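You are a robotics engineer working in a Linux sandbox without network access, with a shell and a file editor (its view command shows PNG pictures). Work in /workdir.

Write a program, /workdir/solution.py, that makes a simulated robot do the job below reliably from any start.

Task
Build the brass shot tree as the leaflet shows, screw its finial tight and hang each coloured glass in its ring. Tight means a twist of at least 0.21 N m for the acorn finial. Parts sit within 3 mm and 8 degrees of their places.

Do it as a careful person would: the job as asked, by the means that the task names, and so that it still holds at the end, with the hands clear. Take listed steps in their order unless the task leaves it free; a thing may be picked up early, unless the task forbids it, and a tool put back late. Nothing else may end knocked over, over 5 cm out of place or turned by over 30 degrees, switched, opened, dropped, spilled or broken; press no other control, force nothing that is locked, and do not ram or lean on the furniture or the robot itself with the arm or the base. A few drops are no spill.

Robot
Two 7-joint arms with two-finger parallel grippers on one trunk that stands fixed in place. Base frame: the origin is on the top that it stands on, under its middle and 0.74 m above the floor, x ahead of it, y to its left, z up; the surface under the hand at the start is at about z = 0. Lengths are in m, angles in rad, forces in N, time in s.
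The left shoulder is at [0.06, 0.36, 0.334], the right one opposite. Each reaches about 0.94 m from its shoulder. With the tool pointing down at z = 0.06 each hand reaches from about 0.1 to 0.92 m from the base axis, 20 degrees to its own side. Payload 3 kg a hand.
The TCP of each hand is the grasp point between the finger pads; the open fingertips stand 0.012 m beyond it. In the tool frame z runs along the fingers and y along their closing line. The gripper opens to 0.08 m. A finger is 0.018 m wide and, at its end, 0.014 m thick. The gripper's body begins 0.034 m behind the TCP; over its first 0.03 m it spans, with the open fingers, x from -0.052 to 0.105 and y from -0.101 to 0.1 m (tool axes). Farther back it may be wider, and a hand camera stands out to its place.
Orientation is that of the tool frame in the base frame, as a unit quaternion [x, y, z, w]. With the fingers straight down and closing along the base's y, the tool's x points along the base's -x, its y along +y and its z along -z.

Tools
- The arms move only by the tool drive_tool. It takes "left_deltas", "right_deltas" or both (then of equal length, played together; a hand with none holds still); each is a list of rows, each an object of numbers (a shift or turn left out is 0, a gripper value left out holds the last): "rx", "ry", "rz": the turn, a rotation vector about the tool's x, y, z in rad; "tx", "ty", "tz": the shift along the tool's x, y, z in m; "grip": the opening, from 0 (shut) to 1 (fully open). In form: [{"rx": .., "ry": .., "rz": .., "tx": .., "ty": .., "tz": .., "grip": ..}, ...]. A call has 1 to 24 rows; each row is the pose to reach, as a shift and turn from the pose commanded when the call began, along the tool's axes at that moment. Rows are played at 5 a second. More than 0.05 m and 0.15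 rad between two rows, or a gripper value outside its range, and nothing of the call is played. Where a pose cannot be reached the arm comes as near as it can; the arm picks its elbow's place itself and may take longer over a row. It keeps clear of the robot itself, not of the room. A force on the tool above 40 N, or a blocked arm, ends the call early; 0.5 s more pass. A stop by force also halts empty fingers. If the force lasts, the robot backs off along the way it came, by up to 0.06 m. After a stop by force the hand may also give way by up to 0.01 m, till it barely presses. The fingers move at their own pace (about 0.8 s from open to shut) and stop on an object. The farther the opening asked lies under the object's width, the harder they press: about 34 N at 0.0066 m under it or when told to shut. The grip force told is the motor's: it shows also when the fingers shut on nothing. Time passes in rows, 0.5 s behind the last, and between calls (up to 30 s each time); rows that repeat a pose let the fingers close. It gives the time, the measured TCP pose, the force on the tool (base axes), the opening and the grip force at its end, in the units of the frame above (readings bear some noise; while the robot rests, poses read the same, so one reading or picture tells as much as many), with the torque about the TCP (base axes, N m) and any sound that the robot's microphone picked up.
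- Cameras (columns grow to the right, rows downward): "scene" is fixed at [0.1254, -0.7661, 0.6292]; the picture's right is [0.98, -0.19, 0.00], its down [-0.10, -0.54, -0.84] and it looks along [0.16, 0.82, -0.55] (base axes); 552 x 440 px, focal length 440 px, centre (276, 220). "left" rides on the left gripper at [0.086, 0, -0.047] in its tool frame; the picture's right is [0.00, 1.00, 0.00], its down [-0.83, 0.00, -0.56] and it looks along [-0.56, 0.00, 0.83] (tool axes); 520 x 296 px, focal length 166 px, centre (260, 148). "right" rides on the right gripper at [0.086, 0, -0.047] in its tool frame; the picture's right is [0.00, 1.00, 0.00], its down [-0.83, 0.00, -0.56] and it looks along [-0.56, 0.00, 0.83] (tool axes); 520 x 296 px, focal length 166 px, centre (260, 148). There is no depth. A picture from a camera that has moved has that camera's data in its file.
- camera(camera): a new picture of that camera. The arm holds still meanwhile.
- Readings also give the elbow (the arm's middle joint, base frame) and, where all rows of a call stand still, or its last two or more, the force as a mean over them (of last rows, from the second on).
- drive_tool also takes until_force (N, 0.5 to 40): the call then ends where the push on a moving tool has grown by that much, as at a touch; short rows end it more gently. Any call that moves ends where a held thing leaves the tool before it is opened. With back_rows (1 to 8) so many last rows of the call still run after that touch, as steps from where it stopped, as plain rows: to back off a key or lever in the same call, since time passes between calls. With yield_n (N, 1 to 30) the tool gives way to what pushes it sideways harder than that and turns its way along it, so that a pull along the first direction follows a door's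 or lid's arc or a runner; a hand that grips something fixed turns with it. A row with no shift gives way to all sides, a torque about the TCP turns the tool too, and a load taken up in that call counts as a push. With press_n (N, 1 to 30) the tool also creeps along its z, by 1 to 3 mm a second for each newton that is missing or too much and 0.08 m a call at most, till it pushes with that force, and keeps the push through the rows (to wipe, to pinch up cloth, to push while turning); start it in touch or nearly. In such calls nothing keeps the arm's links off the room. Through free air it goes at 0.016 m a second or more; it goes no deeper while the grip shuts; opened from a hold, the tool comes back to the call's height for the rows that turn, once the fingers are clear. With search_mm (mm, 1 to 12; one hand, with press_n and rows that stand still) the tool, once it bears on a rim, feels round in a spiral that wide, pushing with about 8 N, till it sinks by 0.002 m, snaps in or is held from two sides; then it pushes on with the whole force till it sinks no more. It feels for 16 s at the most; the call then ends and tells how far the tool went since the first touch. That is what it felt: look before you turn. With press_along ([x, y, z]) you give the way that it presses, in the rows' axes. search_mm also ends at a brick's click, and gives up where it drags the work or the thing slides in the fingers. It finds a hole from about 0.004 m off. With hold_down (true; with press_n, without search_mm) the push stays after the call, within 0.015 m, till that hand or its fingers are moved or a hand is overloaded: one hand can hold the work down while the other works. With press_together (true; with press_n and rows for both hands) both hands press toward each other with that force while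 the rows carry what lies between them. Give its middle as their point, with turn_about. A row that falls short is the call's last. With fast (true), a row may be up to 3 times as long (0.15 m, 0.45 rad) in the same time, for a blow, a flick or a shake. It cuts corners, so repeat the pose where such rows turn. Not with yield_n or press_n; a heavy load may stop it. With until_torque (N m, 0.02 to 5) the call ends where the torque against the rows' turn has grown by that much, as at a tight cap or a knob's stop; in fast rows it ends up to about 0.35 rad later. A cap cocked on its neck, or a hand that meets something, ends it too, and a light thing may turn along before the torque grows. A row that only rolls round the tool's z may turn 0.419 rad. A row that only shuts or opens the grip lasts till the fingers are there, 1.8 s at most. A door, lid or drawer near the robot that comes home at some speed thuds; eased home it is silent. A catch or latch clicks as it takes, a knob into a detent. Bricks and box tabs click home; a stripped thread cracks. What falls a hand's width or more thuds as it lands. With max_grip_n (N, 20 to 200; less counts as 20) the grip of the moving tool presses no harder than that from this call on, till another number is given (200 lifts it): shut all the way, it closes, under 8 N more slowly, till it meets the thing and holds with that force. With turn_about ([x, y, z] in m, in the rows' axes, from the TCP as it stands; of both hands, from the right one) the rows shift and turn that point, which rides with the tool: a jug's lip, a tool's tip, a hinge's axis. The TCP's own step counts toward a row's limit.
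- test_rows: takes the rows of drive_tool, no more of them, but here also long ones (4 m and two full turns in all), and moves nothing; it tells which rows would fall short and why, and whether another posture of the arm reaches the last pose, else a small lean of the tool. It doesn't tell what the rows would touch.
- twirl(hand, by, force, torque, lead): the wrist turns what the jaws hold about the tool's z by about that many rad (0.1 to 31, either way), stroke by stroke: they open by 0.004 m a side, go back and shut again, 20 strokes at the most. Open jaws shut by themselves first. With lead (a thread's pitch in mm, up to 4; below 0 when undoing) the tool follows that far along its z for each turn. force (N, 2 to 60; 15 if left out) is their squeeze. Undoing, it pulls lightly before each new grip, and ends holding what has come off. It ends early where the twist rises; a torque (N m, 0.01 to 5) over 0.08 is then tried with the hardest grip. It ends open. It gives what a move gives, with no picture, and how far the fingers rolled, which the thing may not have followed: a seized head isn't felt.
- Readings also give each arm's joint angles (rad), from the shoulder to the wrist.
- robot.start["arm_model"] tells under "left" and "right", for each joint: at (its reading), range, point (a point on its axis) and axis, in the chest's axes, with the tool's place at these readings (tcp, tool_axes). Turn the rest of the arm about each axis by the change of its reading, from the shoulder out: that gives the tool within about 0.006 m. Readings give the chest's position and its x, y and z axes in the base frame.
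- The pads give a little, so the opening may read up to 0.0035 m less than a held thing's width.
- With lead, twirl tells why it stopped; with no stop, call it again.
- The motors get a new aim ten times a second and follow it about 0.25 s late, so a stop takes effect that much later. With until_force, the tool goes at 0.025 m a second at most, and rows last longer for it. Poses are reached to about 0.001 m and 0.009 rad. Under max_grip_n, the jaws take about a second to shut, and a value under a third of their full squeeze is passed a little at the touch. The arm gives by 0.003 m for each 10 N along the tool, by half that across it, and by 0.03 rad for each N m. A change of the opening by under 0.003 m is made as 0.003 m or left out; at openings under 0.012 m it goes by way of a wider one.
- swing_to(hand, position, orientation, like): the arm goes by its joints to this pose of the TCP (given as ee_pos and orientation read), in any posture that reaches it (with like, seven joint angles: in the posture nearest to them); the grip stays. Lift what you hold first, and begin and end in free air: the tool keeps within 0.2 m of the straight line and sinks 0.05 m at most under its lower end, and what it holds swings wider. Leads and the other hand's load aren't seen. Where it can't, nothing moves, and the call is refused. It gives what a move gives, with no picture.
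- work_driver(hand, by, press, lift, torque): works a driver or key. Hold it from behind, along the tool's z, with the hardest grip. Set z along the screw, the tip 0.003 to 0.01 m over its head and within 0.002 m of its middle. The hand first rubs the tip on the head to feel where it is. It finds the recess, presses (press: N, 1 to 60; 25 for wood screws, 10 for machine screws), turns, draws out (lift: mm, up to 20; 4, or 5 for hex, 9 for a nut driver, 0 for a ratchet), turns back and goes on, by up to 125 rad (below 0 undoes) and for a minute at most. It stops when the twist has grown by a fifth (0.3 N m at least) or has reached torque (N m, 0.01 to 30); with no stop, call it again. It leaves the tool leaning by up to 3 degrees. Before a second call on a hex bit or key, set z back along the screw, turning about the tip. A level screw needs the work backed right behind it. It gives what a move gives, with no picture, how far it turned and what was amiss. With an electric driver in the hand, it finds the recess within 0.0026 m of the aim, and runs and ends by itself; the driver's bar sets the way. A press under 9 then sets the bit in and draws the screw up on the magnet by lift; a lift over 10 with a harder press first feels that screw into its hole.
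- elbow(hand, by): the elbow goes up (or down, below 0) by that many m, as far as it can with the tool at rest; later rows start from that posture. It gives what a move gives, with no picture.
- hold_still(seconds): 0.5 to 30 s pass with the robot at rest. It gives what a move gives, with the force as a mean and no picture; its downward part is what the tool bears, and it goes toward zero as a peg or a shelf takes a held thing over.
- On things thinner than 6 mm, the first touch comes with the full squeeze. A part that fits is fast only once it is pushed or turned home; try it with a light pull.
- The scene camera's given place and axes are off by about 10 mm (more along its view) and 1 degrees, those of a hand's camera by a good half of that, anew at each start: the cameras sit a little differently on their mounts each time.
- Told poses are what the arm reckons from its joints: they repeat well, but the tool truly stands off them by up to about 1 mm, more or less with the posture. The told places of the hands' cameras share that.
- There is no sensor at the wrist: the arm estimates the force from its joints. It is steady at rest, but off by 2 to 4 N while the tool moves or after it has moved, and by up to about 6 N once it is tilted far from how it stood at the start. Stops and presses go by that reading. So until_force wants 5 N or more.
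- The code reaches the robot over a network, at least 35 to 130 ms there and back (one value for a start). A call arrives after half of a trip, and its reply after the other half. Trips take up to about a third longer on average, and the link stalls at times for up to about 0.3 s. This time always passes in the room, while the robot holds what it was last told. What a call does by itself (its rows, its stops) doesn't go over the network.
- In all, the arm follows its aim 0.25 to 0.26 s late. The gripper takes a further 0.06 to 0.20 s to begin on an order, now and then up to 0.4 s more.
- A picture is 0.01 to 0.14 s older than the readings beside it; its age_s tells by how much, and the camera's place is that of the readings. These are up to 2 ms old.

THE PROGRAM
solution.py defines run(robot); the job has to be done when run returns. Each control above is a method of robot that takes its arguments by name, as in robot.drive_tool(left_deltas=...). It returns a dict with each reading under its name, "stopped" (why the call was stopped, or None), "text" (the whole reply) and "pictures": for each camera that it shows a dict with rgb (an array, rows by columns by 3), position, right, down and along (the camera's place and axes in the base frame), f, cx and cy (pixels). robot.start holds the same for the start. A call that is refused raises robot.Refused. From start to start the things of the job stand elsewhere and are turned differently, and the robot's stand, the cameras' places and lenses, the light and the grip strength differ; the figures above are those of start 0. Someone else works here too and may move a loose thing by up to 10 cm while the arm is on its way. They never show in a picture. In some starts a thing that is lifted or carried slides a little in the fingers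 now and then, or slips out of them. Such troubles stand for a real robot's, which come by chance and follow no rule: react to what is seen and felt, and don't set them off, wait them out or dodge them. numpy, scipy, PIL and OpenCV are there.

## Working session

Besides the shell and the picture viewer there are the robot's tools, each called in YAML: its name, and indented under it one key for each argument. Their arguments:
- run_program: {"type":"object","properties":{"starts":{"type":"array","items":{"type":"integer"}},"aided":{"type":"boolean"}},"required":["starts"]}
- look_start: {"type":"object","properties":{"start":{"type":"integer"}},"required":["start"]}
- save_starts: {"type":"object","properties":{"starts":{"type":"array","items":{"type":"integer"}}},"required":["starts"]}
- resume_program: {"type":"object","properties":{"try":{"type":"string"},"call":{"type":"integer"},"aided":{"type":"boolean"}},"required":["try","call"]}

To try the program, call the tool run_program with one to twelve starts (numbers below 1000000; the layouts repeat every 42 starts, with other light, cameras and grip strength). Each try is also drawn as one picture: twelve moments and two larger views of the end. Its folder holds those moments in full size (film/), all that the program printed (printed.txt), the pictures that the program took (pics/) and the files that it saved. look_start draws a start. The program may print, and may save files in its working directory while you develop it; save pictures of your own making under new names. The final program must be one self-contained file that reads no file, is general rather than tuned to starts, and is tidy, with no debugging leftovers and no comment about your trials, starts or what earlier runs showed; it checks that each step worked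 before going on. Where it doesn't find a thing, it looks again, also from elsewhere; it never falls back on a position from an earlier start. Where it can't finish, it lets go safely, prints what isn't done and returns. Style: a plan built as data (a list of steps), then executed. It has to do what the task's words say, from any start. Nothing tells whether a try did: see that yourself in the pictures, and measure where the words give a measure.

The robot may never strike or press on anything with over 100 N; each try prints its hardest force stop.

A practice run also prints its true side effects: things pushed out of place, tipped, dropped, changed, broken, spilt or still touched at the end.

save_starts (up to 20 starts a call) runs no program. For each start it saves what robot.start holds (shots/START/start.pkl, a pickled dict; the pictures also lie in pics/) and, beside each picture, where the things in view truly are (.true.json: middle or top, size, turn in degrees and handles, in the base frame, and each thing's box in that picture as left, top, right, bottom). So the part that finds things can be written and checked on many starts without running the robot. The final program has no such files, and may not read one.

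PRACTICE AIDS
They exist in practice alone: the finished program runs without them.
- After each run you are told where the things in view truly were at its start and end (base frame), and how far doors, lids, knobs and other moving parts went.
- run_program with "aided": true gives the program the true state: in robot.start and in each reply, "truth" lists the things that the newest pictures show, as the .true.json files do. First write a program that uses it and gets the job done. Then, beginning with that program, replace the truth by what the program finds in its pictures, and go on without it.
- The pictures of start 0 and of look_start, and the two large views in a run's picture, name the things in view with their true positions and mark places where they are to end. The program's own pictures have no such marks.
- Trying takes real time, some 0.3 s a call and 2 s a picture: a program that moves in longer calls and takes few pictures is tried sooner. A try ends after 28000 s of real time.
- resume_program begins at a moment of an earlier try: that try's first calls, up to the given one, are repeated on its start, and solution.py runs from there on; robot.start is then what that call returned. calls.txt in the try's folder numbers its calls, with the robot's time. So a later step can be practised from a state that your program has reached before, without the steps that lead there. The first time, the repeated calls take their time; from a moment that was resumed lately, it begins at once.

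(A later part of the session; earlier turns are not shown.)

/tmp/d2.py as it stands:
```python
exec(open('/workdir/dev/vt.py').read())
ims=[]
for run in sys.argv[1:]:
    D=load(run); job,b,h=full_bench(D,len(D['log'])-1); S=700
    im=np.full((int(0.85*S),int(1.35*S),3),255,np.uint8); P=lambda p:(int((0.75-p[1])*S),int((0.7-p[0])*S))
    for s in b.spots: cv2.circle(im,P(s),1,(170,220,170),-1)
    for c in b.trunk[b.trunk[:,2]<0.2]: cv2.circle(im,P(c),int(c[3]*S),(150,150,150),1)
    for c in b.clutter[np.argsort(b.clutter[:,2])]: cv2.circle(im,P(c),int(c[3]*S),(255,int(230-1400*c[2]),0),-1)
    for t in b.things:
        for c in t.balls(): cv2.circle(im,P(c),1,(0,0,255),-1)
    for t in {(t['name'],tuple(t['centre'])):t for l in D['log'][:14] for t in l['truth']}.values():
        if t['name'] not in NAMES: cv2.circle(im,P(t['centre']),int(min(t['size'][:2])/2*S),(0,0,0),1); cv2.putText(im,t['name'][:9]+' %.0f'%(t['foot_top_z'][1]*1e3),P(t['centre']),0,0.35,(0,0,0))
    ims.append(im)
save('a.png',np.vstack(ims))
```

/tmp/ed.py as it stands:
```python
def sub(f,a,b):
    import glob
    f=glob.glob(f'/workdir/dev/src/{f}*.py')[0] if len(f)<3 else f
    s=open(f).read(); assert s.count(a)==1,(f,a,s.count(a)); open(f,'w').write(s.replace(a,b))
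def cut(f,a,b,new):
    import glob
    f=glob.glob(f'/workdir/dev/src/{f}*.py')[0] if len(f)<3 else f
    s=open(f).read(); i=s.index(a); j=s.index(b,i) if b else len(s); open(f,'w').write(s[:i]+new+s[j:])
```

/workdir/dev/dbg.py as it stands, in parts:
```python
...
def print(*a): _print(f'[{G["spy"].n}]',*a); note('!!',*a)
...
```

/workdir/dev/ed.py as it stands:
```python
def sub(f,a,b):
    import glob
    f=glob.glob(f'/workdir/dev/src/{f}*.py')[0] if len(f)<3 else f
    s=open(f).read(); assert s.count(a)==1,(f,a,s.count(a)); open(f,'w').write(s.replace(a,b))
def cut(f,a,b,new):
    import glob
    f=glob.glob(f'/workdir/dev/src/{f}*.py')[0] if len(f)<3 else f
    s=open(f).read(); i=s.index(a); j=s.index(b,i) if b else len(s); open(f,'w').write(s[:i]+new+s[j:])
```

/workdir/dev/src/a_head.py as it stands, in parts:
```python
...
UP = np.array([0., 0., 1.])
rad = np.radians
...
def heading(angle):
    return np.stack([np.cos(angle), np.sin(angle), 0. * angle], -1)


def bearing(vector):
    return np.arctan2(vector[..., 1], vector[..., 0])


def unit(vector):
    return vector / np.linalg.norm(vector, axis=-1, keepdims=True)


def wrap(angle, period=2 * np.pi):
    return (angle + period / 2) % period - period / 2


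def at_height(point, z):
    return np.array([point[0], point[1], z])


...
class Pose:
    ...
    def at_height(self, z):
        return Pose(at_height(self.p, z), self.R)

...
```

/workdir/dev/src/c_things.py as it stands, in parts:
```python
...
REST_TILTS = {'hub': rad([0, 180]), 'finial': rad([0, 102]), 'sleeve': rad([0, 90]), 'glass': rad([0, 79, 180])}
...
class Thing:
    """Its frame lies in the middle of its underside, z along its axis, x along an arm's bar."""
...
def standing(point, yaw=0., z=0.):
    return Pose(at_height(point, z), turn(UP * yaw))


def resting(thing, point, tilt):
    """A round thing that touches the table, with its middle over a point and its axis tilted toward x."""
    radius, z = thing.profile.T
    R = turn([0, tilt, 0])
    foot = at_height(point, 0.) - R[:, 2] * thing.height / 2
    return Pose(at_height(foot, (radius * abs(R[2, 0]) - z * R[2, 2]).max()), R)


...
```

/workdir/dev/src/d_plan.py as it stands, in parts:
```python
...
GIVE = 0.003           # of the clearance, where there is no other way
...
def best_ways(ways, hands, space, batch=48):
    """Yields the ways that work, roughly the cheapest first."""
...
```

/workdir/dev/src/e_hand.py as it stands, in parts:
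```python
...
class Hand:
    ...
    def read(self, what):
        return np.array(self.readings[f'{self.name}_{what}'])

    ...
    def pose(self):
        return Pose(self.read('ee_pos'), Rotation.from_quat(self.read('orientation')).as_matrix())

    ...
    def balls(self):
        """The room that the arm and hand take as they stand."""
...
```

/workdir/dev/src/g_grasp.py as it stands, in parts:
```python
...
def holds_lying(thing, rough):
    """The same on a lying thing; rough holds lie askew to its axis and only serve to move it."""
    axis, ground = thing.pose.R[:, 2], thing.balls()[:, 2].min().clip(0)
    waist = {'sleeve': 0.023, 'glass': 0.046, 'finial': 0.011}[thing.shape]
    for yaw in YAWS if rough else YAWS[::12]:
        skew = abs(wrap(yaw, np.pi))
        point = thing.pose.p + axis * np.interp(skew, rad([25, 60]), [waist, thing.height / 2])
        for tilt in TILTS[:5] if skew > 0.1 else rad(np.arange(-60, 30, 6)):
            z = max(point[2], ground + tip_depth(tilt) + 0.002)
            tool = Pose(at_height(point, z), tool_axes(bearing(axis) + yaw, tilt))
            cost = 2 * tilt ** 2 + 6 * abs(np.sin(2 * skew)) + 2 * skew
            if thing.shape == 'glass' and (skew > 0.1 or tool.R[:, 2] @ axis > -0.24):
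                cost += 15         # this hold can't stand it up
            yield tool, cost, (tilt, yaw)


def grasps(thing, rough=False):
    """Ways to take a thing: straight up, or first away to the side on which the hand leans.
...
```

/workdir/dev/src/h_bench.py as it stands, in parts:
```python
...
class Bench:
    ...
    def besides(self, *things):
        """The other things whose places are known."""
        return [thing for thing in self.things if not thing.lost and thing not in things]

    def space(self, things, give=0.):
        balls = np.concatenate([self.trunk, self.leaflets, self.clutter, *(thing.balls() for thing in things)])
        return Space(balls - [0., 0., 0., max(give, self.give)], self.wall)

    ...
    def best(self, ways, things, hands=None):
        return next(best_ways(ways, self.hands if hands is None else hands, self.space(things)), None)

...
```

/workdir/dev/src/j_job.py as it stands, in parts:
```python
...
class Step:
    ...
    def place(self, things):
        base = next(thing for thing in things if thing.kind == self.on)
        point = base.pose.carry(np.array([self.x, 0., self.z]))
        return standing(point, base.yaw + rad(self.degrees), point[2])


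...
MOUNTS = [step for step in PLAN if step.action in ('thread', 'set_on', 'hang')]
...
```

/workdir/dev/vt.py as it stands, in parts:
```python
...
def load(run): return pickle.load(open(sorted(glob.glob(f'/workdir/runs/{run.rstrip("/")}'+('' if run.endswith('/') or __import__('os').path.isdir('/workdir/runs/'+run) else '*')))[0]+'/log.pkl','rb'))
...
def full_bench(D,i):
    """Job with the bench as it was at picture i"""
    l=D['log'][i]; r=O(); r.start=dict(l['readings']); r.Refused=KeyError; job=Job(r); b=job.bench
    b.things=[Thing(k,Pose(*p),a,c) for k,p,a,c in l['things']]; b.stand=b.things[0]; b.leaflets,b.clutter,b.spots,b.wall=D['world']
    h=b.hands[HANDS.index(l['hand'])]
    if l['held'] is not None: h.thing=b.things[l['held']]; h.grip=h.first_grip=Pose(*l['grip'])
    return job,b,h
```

run_program:
  starts: [38,7,39]
  aided: true

```text
start 38: the program ran to its end; ended at 422 s after 215 calls; force stops 0; side effects: tr arm0 was dropped, not set down; tr arm1 was dropped, not set down; tr sleeve0 was dropped, not set down; picture: runs/044_start38/film.png
truly, at the start (base frame, m): tree stand middle [0.35, 0.114, 0.108], turned 107.0 degrees; long tree arm middle [0.529, 0.111, 0.009], turned 90.0 degrees; spacer sleeve middle [0.473, 0.209, 0.023], turned 162.0 degrees; green shooter glass middle [0.318, -0.207, 0.029], turned -115.0 degrees; green shooter glass middle [0.271, -0.099, 0.029], turned -42.0 degrees; medium tree arm middle [0.312, 0.317, 0.009], turned 0.0 degrees; spacer sleeve middle [0.416, -0.006, 0.023], turned -91.0 degrees; orange shooter glass middle [0.216, -0.178, 0.029], turned 172.0 degrees; orange shooter glass middle [0.37, -0.08, 0.029], turned 23.0 degrees; short tree arm middle [0.511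, 0.39, 0.009], turned 175.0 degrees; blue shooter glass middle [0.456, -0.102, 0.029], turned 168.0 degrees; blue shooter glass middle [0.446, -0.249, 0.029], turned -163.0 degrees; acorn finial middle [0.202, 0.077, 0.012], turned -169.0 degrees; shot tree leaflet middle [0.674, -0.06, 0.133], turned -90.0 degrees; red dasher bottle middle [0.465, -0.325, 0.05], turned -90.0 degrees; mist pump middle [0.36, -0.335, 0.057], turned -90.0 degrees
truly, at the end (base frame, m): tree stand middle [0.35, 0.114, 0.108], turned 107.0 degrees; long tree arm middle [0.351, 0.115, 0.067], turned -11.0 degrees; spacer sleeve middle [0.468, 0.141, 0.01], turned -89.0 degrees; green shooter glass middle [0.318, -0.207, 0.029], turned -115.0 degrees; green shooter glass middle [0.271, -0.099, 0.029], turned -42.0 degrees; medium tree arm middle [0.35, 0.114, 0.131], turned 48.0 degrees; orange shooter glass middle [0.216, -0.178, 0.029], turned 172.0 degrees; orange shooter glass middle [0.37, -0.08, 0.029], turned 23.0 degrees; short tree arm middle [0.511, 0.39, 0.009], turned 175.0 degrees; blue shooter glass middle [0.456, -0.102, 0.029], turned 168.0 degrees; blue shooter glass middle [0.446, -0.249, 0.029], turned -163.0 degrees; acorn finial middle [0.202, 0.077, 0.012], turned -169.0 degrees; absinthe glass middle [0.42, 0.745, 0.053], turned -90.0 degrees; copper stirring spoon middle [0.237, -0.677, 0.021], turned -90.0 degrees; slotted spoon middle [0.212, 0.677, 0.016], turned -90.0 degrees; absinthe glass middle [0.42, 0.645, 0.053], turned -90.0 degrees
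[72] thread the long arm: INJECTED drop of the long arm
[78] pick_out long arm True like 0.93 from (528.2 109.7 334.7) to (529.0 104.7 8.9) tilt 0 ERR (1.0 0.7 -0.1) yaw 0.6 tilt 0/0
[148] thread the medium arm: INJECTED drop of the medium arm
[157] pick_out medium arm True like 0.88 from (314.5 317.2 342.1) to (317.8 316.6 8.9) tilt 0 ERR (0.8 -0.4 -0.1) yaw 0.2 tilt 0/0
[205] thread the sleeve: INJECTED drop of the sleeve
[213] pick_out sleeve True like 0.82 from (475.5 206.3 294.3) to (468.5 141.9 9.8) tilt 90 ERR (0.5 0.9 -0.2) tilt 90/90
[213] aside sleeve
[213] thread the sleeve: there is no way to take the sleeve
[213] aside sleeve
[213] thread the sleeve: there is no way to take the sleeve
[213] aside sleeve
[213] thread the sleeve: there is no way to take the sleeve
[213] aside sleeve
[213] thread the sleeve: there is no way to take the sleeve
[213] aside sleeve
[213] thread the sleeve: there is no way to take the sleeve
[213] aside sleeve
[213] thread the sleeve: there is no way to take the sleeve
[213] aside sleeve
[213] thread the sleeve: there is no way to take the sleeve
[213] Stopped: could not thread the sleeve. Not done: thread the sleeve, thread the short arm, true_up the short arm, set_on the finial, tighten the finial, hang the green glass, hang the green glass, hang the orange glass, hang the orange glass, hang the blue glass, hang the blue glass, inspect the parts.

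start 7: the program ran to its end; ended at 847 s after 454 calls; force stops 0; side effects: tr finial was dropped, not set down; tr arm1 was dropped, not set down; tr sleeve1 was dropped, not set down; tr arm0 was dropped, not set down; tr arm2 was dropped, not set down; tr shot01 was dropped, not set down; picture: runs/044_start7/film.png
truly, at the start (base frame, m): tree stand middle [0.287, -0.028, 0.108], turned -92.0 degrees; long tree arm middle [0.332, 0.09, 0.009], turned 180.0 degrees; spacer sleeve middle [0.032, -0.088, 0.023], turned 75.0 degrees; green shooter glass middle [0.458, -0.026, 0.029], turned 93.0 degrees; green shooter glass middle [0.276, -0.257, 0.029], turned -168.0 degrees; medium tree arm middle [0.287, 0.231, 0.009], turned -10.0 degrees; spacer sleeve middle [0.334, -0.166, 0.023], turned 43.0 degrees; orange shooter glass middle [0.363, -0.343, 0.029], turned -172.0 degrees; orange shooter glass middle [0.415, -0.223, 0.029], turned -14.0 degrees; short tree arm middle [0.262, 0.364, 0.009], turned -156.0 degrees; blue shooter glass middle [0.201, -0.223, 0.029], turned -73.0 degrees; blue shooter glass middle [0.46, -0.121, 0.029], turned -132.0 degrees; acorn finial middle [0.142, -0.097, 0.012], turned 151.0 degrees; shot tree leaflet middle [0.619, -0.147, 0.133], turned -90.0 degrees; red dasher bottle middle [0.415, -0.425, 0.05], turned -90.0 degrees; mist pump middle [0.31, -0.435, 0.057], turned -90.0 degrees
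truly, at the end (base frame, m): tree stand middle [0.287, -0.028, 0.108], turned -92.0 degrees; long tree arm middle [0.287, -0.028, 0.067], turned -91.0 degrees; spacer sleeve middle [0.287, -0.028, 0.163], turned 134.0 degrees; green shooter glass middle [0.458, -0.026, 0.029], turned 93.0 degrees; green shooter glass middle [0.402, -0.163, 0.022], turned 158.0 degrees; medium tree arm middle [0.288, -0.028, 0.131], turned -32.0 degrees; spacer sleeve middle [0.288, -0.028, 0.099], turned -81.0 degrees; orange shooter glass middle [0.363, -0.343, 0.029], turned -172.0 degrees; orange shooter glass middle [0.415, -0.223, 0.029], turned -14.0 degrees; short tree arm middle [0.288, -0.028, 0.195], turned -151.0 degrees; blue shooter glass middle [0.439, 0.341, 0.029], turned -104.0 degrees; blue shooter glass middle [0.46, -0.121, 0.029], turned -132.0 degrees; acorn finial middle [0.191, -0.372, 0.021], turned -159.0 degrees; copper stirring spoon middle [0.187, -0.777, 0.021], turned -90.0 degrees; bar board middle [0.33, -0.78, 0.022], turned -90.0 degrees; spoon holder middle [0.187, -0.77, 0.013], turned -90.0 degrees
[73] thread the long arm: INJECTED drop of the long arm
[80] pick_out long arm True like 0.89 from (333.2 90.3 230.1) to (335.2 97.9 8.9) tilt 0 ERR (0.2 -0.1 -0.1) yaw 0.0 tilt 0/0
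[150] thread the sleeve: INJECTED drop of the sleeve
[160] pick_out sleeve False like 0.04 from (331.0 -170.0 312.4) to (331.0 -170.0 312.4) tilt 15 ERR (98.0 71.0 302.4) tilt 15/90
[179] pick_out sleeve True like 0.78 from (331.0 -170.0 312.4) to (234.5 -241.5 9.8) tilt 90 ERR (1.5 -0.5 -0.2) tilt 90/90
[179] aside green glass
[194] thread the sleeve: INJECTED drop of the green glass
[203] pick_out green glass True like 0.72 from (277.7 -255.8 312.0) to (402.0 -163.1 20.9) tilt 79 ERR (0.0 -0.1 -1.1) tilt 79/79
[203] aside blue glass
[276] thread the medium arm: INJECTED drop of the medium arm
[286] pick_out medium arm True like 0.91 from (286.5 231.1 278.3) to (287.6 230.0 8.9) tilt 0 ERR (-0.4 0.0 -0.1) yaw -0.2 tilt 0/0
[361] thread the short arm: INJECTED drop of the short arm
[371] pick_out short arm True like 0.92 from (264.7 365.5 255.7) to (264.9 367.5 8.9) tilt 0 ERR (-0.1 0.5 -0.1) yaw 0.4 tilt 0/0
[400] aside finial
[421] set_on the finial: INJECTED drop of the finial
[433] pick_out finial False like 0.04 from (242.5 -98.5 281.4) to (242.5 -98.5 281.4) tilt 103 ERR (51.5 273.5 260.4) tilt 103/0
[452] pick_out finial True like 0.76 from (242.5 -98.5 281.4) to (190.9 -371.9 20.5) tilt 0 ERR (-0.1 0.1 -0.5) tilt 0/0
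[452] aside finial
[452] set_on the finial: there is no way to take the finial
[452] aside finial
[452] set_on the finial: there is no way to take the finial
[452] aside finial
[452] set_on the finial: there is no way to take the finial
[452] aside finial
[452] set_on the finial: there is no way to take the finial
[452] aside finial
[452] set_on the finial: there is no way to take the finial
[452] aside finial
[452] set_on the finial: there is no way to take the finial
[452] aside finial
[452] set_on the finial: there is no way to take the finial
[452] Stopped: could not set_on the finial. Not done: set_on the finial, tighten the finial, hang the green glass, hang the green glass, hang the orange glass, hang the orange glass, hang the blue glass, hang the blue glass, inspect the parts.

start 39: the program ran to its end; ended at 917 s after 516 calls; force stops 0; side effects: tr finial was dropped, not set down; tr sleeve1 was dropped, not set down; tr sleeve0 was dropped, not set down; tr arm1 was dropped, not set down; tr arm0 was dropped, not set down; tr shot20 was dropped, not set down; picture: runs/044_start39/film.png
truly, at the start (base frame, m): tree stand middle [0.303, 0.22, 0.108], turned -86.0 degrees; long tree arm middle [0.4, 0.349, 0.009], turned 3.0 degrees; spacer sleeve middle [0.159, 0.497, 0.023], turned -168.0 degrees; green shooter glass middle [0.48, 0.021, 0.029], turned -158.0 degrees; green shooter glass middle [0.39, 0.094, 0.029], turned 174.0 degrees; medium tree arm middle [0.362, 0.437, 0.009], turned -7.0 degrees; spacer sleeve middle [0.168, 0.082, 0.023], turned 172.0 degrees; orange shooter glass middle [0.079, 0.148, 0.029], turned -180.0 degrees; orange shooter glass middle [0.253, 0.056, 0.029], turned -39.0 degrees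; short tree arm middle [0.373, 0.588, 0.009], turned 118.0 degrees; blue shooter glass middle [0.137, 0.236, 0.029], turned 151.0 degrees; blue shooter glass middle [0.284, -0.082, 0.029], turned 137.0 degrees; acorn finial middle [0.484, 0.236, 0.012], turned 171.0 degrees; shot tree leaflet middle [0.671, 0.109, 0.133], turned -90.0 degrees; absinthe glass middle [0.42, 0.795, 0.053], turned -90.0 degrees; pewter saucer middle [0.31, 0.795, 0.007], turned -90.0 degrees
truly, at the end (base frame, m): tree stand middle [0.303, 0.22, 0.108], turned -86.0 degrees; long tree arm middle [0.303, 0.22, 0.067], turned 31.0 degrees; spacer sleeve middle [0.303, 0.22, 0.163], turned 58.0 degrees; green shooter glass middle [0.48, 0.021, 0.029], turned -158.0 degrees; green shooter glass middle [0.39, 0.094, 0.029], turned 174.0 degrees; medium tree arm middle [0.302, 0.22, 0.131], turned -86.0 degrees; spacer sleeve middle [0.302, 0.22, 0.099], turned -129.0 degrees; orange shooter glass middle [0.476, 0.371, 0.022], turned -9.0 degrees; orange shooter glass middle [0.321, 0.053, 0.022], turned -115.0 degrees; short tree arm middle [0.303, 0.22, 0.195], turned 152.0 degrees; blue shooter glass middle [0.378, -0.022, 0.029], turned 161.0 degrees; blue shooter glass middle [0.284, -0.082, 0.029], turned 137.0 degrees; acorn finial middle [0.392, 0.279, 0.012], turned 174.0 degrees; absinthe glass middle [0.42, 0.795, 0.053], turned -90.0 degrees; absinthe glass middle [0.42, 0.895, 0.053], turned -90.0 degrees; copper stirring spoon middle [0.237, -0.527, 0.021], turned -90.0 degrees
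.0) tilt 0 ERR (-1.2 -0.3 -3.0) tilt 0/0
[102] aside blue glass
[142] thread the long arm: INJECTED drop of the long arm
[149] pick_out long arm True like 0.86 from (398.9 350.5 242.1) to (397.4 350.1 8.9) tilt 0 ERR (-0.6 -0.9 -0.1) yaw -0.4 tilt 0/0
[195] thread the sleeve: INJECTED drop of the sleeve
[206] pick_out sleeve True like 0.81 from (167.5 81.8 235.9) to (115.4 183.5 9.8) tilt 90 ERR (-0.6 -0.5 -0.2) tilt 90/90
[206] aside orange glass
[221] thread the sleeve: INJECTED drop of the orange glass
[229] pick_out orange glass True like 0.69 from (82.0 144.8 280.7) to (222.3 82.0 20.9) tilt 79 ERR (0.3 -0.0 -1.1) tilt 79/79
[229] aside orange glass
[229] aside orange glass
[234] thread the sleeve: the orange glass is not where it was
[245] pick_out orange glass True like 0.76 from (253.1 56.2 29.0) to (320.3 52.1 20.9) tilt 79 ERR (-0.7 -0.9 -1.1) tilt 79/79
[245] aside orange glass
[318] thread the medium arm: INJECTED drop of the medium arm
[325] pick_out medium arm True like 0.86 from (362.3 436.5 289.1) to (365.4 437.7 8.9) tilt 0 ERR (-0.6 -0.3 -0.1) yaw 0.1 tilt 0/0
[352] aside orange glass
[387] thread the sleeve: INJECTED drop of the sleeve
[393] pick_out sleeve True like 0.79 from (256.2 500.8 327.6) to (177.7 609.2 9.8) tilt 90 ERR (-1.3 -0.8 -0.2) tilt 90/90
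[393] aside sleeve
[460] thread the short arm: INJECTED drop of the short arm
[467] pick_out short arm True like 0.88 from (369.5 587.0 328.1) to (367.2 589.9 8.9) tilt 0 ERR (-0.8 -1.1 -0.1) yaw 0.3 tilt 0/0
[493] aside finial
[508] set_on the finial: INJECTED drop of the finial
[515] pick_out finial True like 0.57 from (483.7 234.4 311.2) to (391.2 277.3 12.7) tilt 102 ERR (-0.8 -1.7 0.7) tilt 102/103
[515] aside finial
[515] set_on the finial: there is no way to take the finial
[515] aside finial
[515] set_on the finial: there is no way to take the finial
[515] aside finial
[515] set_on the finial: there is no way to take the finial
[515] aside finial
[515] set_on the finial: there is no way to take the finial
[515] aside finial
[515] set_on the finial: there is no way to take the finial
[515] aside finial
[515] set_on the finial: there is no way to take the finial
[515] aside finial
[515] set_on the finial: there is no way to take the finial
[515] Stopped: could not set_on the finial. Not done: set_on the finial, tighten the finial, hang the green glass, hang the green glass, hang the orange glass, hang the orange glass, hang the blue glass, hang the blue glass, inspect the parts.
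```

```bash
cd /workdir/dev; cat > /tmp/u1.py <<'E'
exec(open('/workdir/dev/vt.py').read())
src=open('/workdir/dev/src/g_grasp.py').read()
D=load('044_start38'); job,b,h=full_bench(D,20)
rng=np.random.default_rng(int(sys.argv[1])); cases=[]
for k in range(24):
    kind=['sleeve','finial','blue glass'][k%3]; n={'sleeve':3,'finial':5,'blue glass':int(rng.integers(6,11))}[kind]
    stand=Thing('stand',standing(np.array([rng.uniform(.29,.38),rng.uniform(0,.2)]),rng.uniform(0,7)),True); tree=[stand]
    for m in MOUNTS[:n]: tree.append(Thing(m.kind,m.place(tree),True))
    t=Thing(kind,None)
    while 1:
        r=rng.uniform(.09,.17); t.pose=standing(stand.pose.p+r*heading(rng.uniform(0,7)),rng.uniform(0,7))@resting(t,UP*0,REST_TILTS[t.shape][1])
        if cKDTree(np.concatenate([x.balls()[:,:3] for x in tree])).query(t.balls()[:,:3])[0].min()>0.004: break
    cases.append((t,tree,r))
b.give=GIVE
def ok(t,tree): return bool(b.best(grasps(t,True),tree))
res=[[ok(t,tree)] for t,tree,r in cases]
exec(src.replace('TILTS[:5] if skew','TILTS[:8] if skew'))
for (t,tree,r),o in zip(cases,res):
    t0=time.time(); o.append(o[0] or ok(t,tree)); s=tree[0].pose.p; out=unit(at_height(s-t.middle,0)); ex=''
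    if not o[1]:
        for name,M in [('rot%d'%a,Pose(s)@standing(UP,rad(a))@Pose(-s)) for a in (30,-30,60,-60,90)]+[('sh%.2f'%d,Pose(d*out)) for d in (.03,.05,.08)]:
            ex+=' '+name+('+' if ok(t,[replace(x,pose=M@x.pose) for x in tree]) else '-')
    print(t.kind[:6],len(tree),'%.3f'%r,*map(int,o),ex,'%.0fs'%(time.time()-t0),flush=True)
E
export OMP_NUM_THREADS=1; (timeout 550 python /tmp/u1.py 1 > /tmp/o1.txt 2>&1 &  timeout 550 python /tmp/u1.py 2 > /tmp/o2.txt 2>&1; wait); cat /tmp/o1.txt /tmp/o2.txt | sort -k3,3n
```

```text
finial 6 0.093 0 0  rot30- rot-30+ rot60- rot-60+ rot90- sh0.03- sh0.05+ sh0.08+ 4s
sleeve 4 0.095 0 0  rot30- rot-30- rot60+ rot-60- rot90- sh0.03- sh0.05+ sh0.08+ 3s
finial 6 0.096 0 0  rot30- rot-30- rot60+ rot-60- rot90+ sh0.03- sh0.05+ sh0.08+ 5s
finial 6 0.099 0 0  rot30- rot-30- rot60- rot-60- rot90- sh0.03+ sh0.05+ sh0.08+ 5s
sleeve 4 0.101 1 1  0s
finial 6 0.104 0 0  rot30- rot-30+ rot60- rot-60+ rot90- sh0.03- sh0.05+ sh0.08+ 8s
finial 6 0.105 0 0  rot30+ rot-30- rot60+ rot-60- rot90+ sh0.03- sh0.05+ sh0.08+ 3s
finial 6 0.106 1 1  0s
sleeve 4 0.110 0 1  0s
sleeve 4 0.113 1 1  0s
sleeve 4 0.114 0 0  rot30+ rot-30+ rot60- rot-60+ rot90+ sh0.03+ sh0.05+ sh0.08+ 7s
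finial 6 0.115 1 1  0s
sleeve 4 0.115 1 1  0s
sleeve 4 0.126 0 0  rot30+ rot-30- rot60+ rot-60- rot90+ sh0.03- sh0.05+ sh0.08+ 7s
sleeve 4 0.130 1 1  0s
finial 6 0.131 1 1  0s
sleeve 4 0.131 1 1  0s
finial 6 0.134 0 1  1s
finial 6 0.135 1 1  0s
finial 6 0.135 1 1  0s
sleeve 4 0.138 1 1  0s
sleeve 4 0.138 1 1  0s
finial 6 0.140 0 0  rot30+ rot-30+ rot60+ rot-60+ rot90+ sh0.03+ sh0.05+ sh0.08+ 4s
sleeve 4 0.144 1 1  0s
finial 6 0.150 1 1  0s
sleeve 4 0.152 1 1  0s
sleeve 4 0.155 0 0  rot30- rot-30- rot60- rot-60+ rot90+ sh0.03- sh0.05+ sh0.08+ 6s
finial 6 0.162 1 1  0s
sleeve 4 0.164 1 1  0s
finial 6 0.166 1 1  0s
finial 6 0.167 1 1  0s
sleeve 4 0.168 1 1  0s
blue g 7 0.124 1 1  0s
blue g 8 0.105 0 0  rot30- rot-30- rot60+ rot-60+ rot90+ sh0.03+ sh0.05+ sh0.08+ 9s
blue g 8 0.119 0 0  rot30- rot-30+ rot60- rot-60+ rot90+ sh0.03+ sh0.05+ sh0.08+ 14s
blue g 8 0.137 1 1  0s
blue g 9 0.095 0 0  rot30- rot-30+ rot60- rot-60+ rot90- sh0.03+ sh0.05+ sh0.08+ 4s
blue g 9 0.122 1 1  0s
blue g 9 0.128 1 1  0s
blue g 9 0.128 1 1  0s
blue g 9 0.131 1 1  0s
blue g 10 0.120 0 1  1s
blue g 10 0.145 0 0  rot30+ rot-30- rot60+ rot-60- rot90- sh0.03+ sh0.05+ sh0.08+ 8s
blue g 11 0.131 1 1  0s
blue g 11 0.156 1 1  0s
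blue g 11 0.161 1 1  0s
blue g 11 0.162 1 1  0s
blue g 11 0.163 1 1  0s
```

```bash
cd /workdir/dev; cat > p_.py <<'E'
from ed import *
sub('g','TILTS[:5] if skew','TILTS[:8] if skew')
E
python p_.py; rm p_.py
cat > /tmp/u2.py <<'E'
exec(open('/workdir/dev/vt.py').read())
key=lambda w:(w.hand.name,round(wrap(np.degrees(bearing(w.goal.R[:,1]))-90,360)),round(np.degrees(np.arctan2(-w.goal.R[2,0],-w.goal.R[2,2]))),len(w.out),w.drift,round(w.cost))
D=load('044_start7'); job,b,h=full_bench(D,len(D['log'])-1)
t=next(t for t in b.things if t.kind=='finial'); t.lost=False; t.pose=standing(np.array([0.191,-0.372])); b.give=GIVE
print([key(w) for w in islice(best_ways(grasps(t,True),b.hands,b.space(b.besides(t))),5)])
cl=b.clutter; b.clutter=cl[:0]
print('no clutter',[key(w) for w in islice(best_ways(grasps(t,True),b.hands,b.space(b.besides(t))),5)])
for r in (0.115,0.13,0.145,0.16):
    out=''
    for a in range(-60,181,30):
        t.pose=standing(np.array([0.06,-0.36,0])+r*heading(rad(a))); w=b.best(grasps(t,True),[]); out+=' %d:%s'%(a,round(w.cost) if w else '-')
    print(r,out,flush=True)
E
OMP_NUM_THREADS=1 python /tmp/u2.py; python /tmp/d2.py 044_start7
```

```text
[]
no clutter []
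0.115  -60:- -30:- 0:- 30:- 60:- 90:- 120:- 150:- 180:-
0.13  -60:- -30:- 0:23 30:13 60:13 90:26 120:- 150:- 180:-
0.145  -60:29 -30:28 0:14 30:8 60:8 90:14 120:- 150:- 180:-
0.16  -60:20 -30:20 0:11 30:4 60:5 90:10 120:- 150:- 180:-
```

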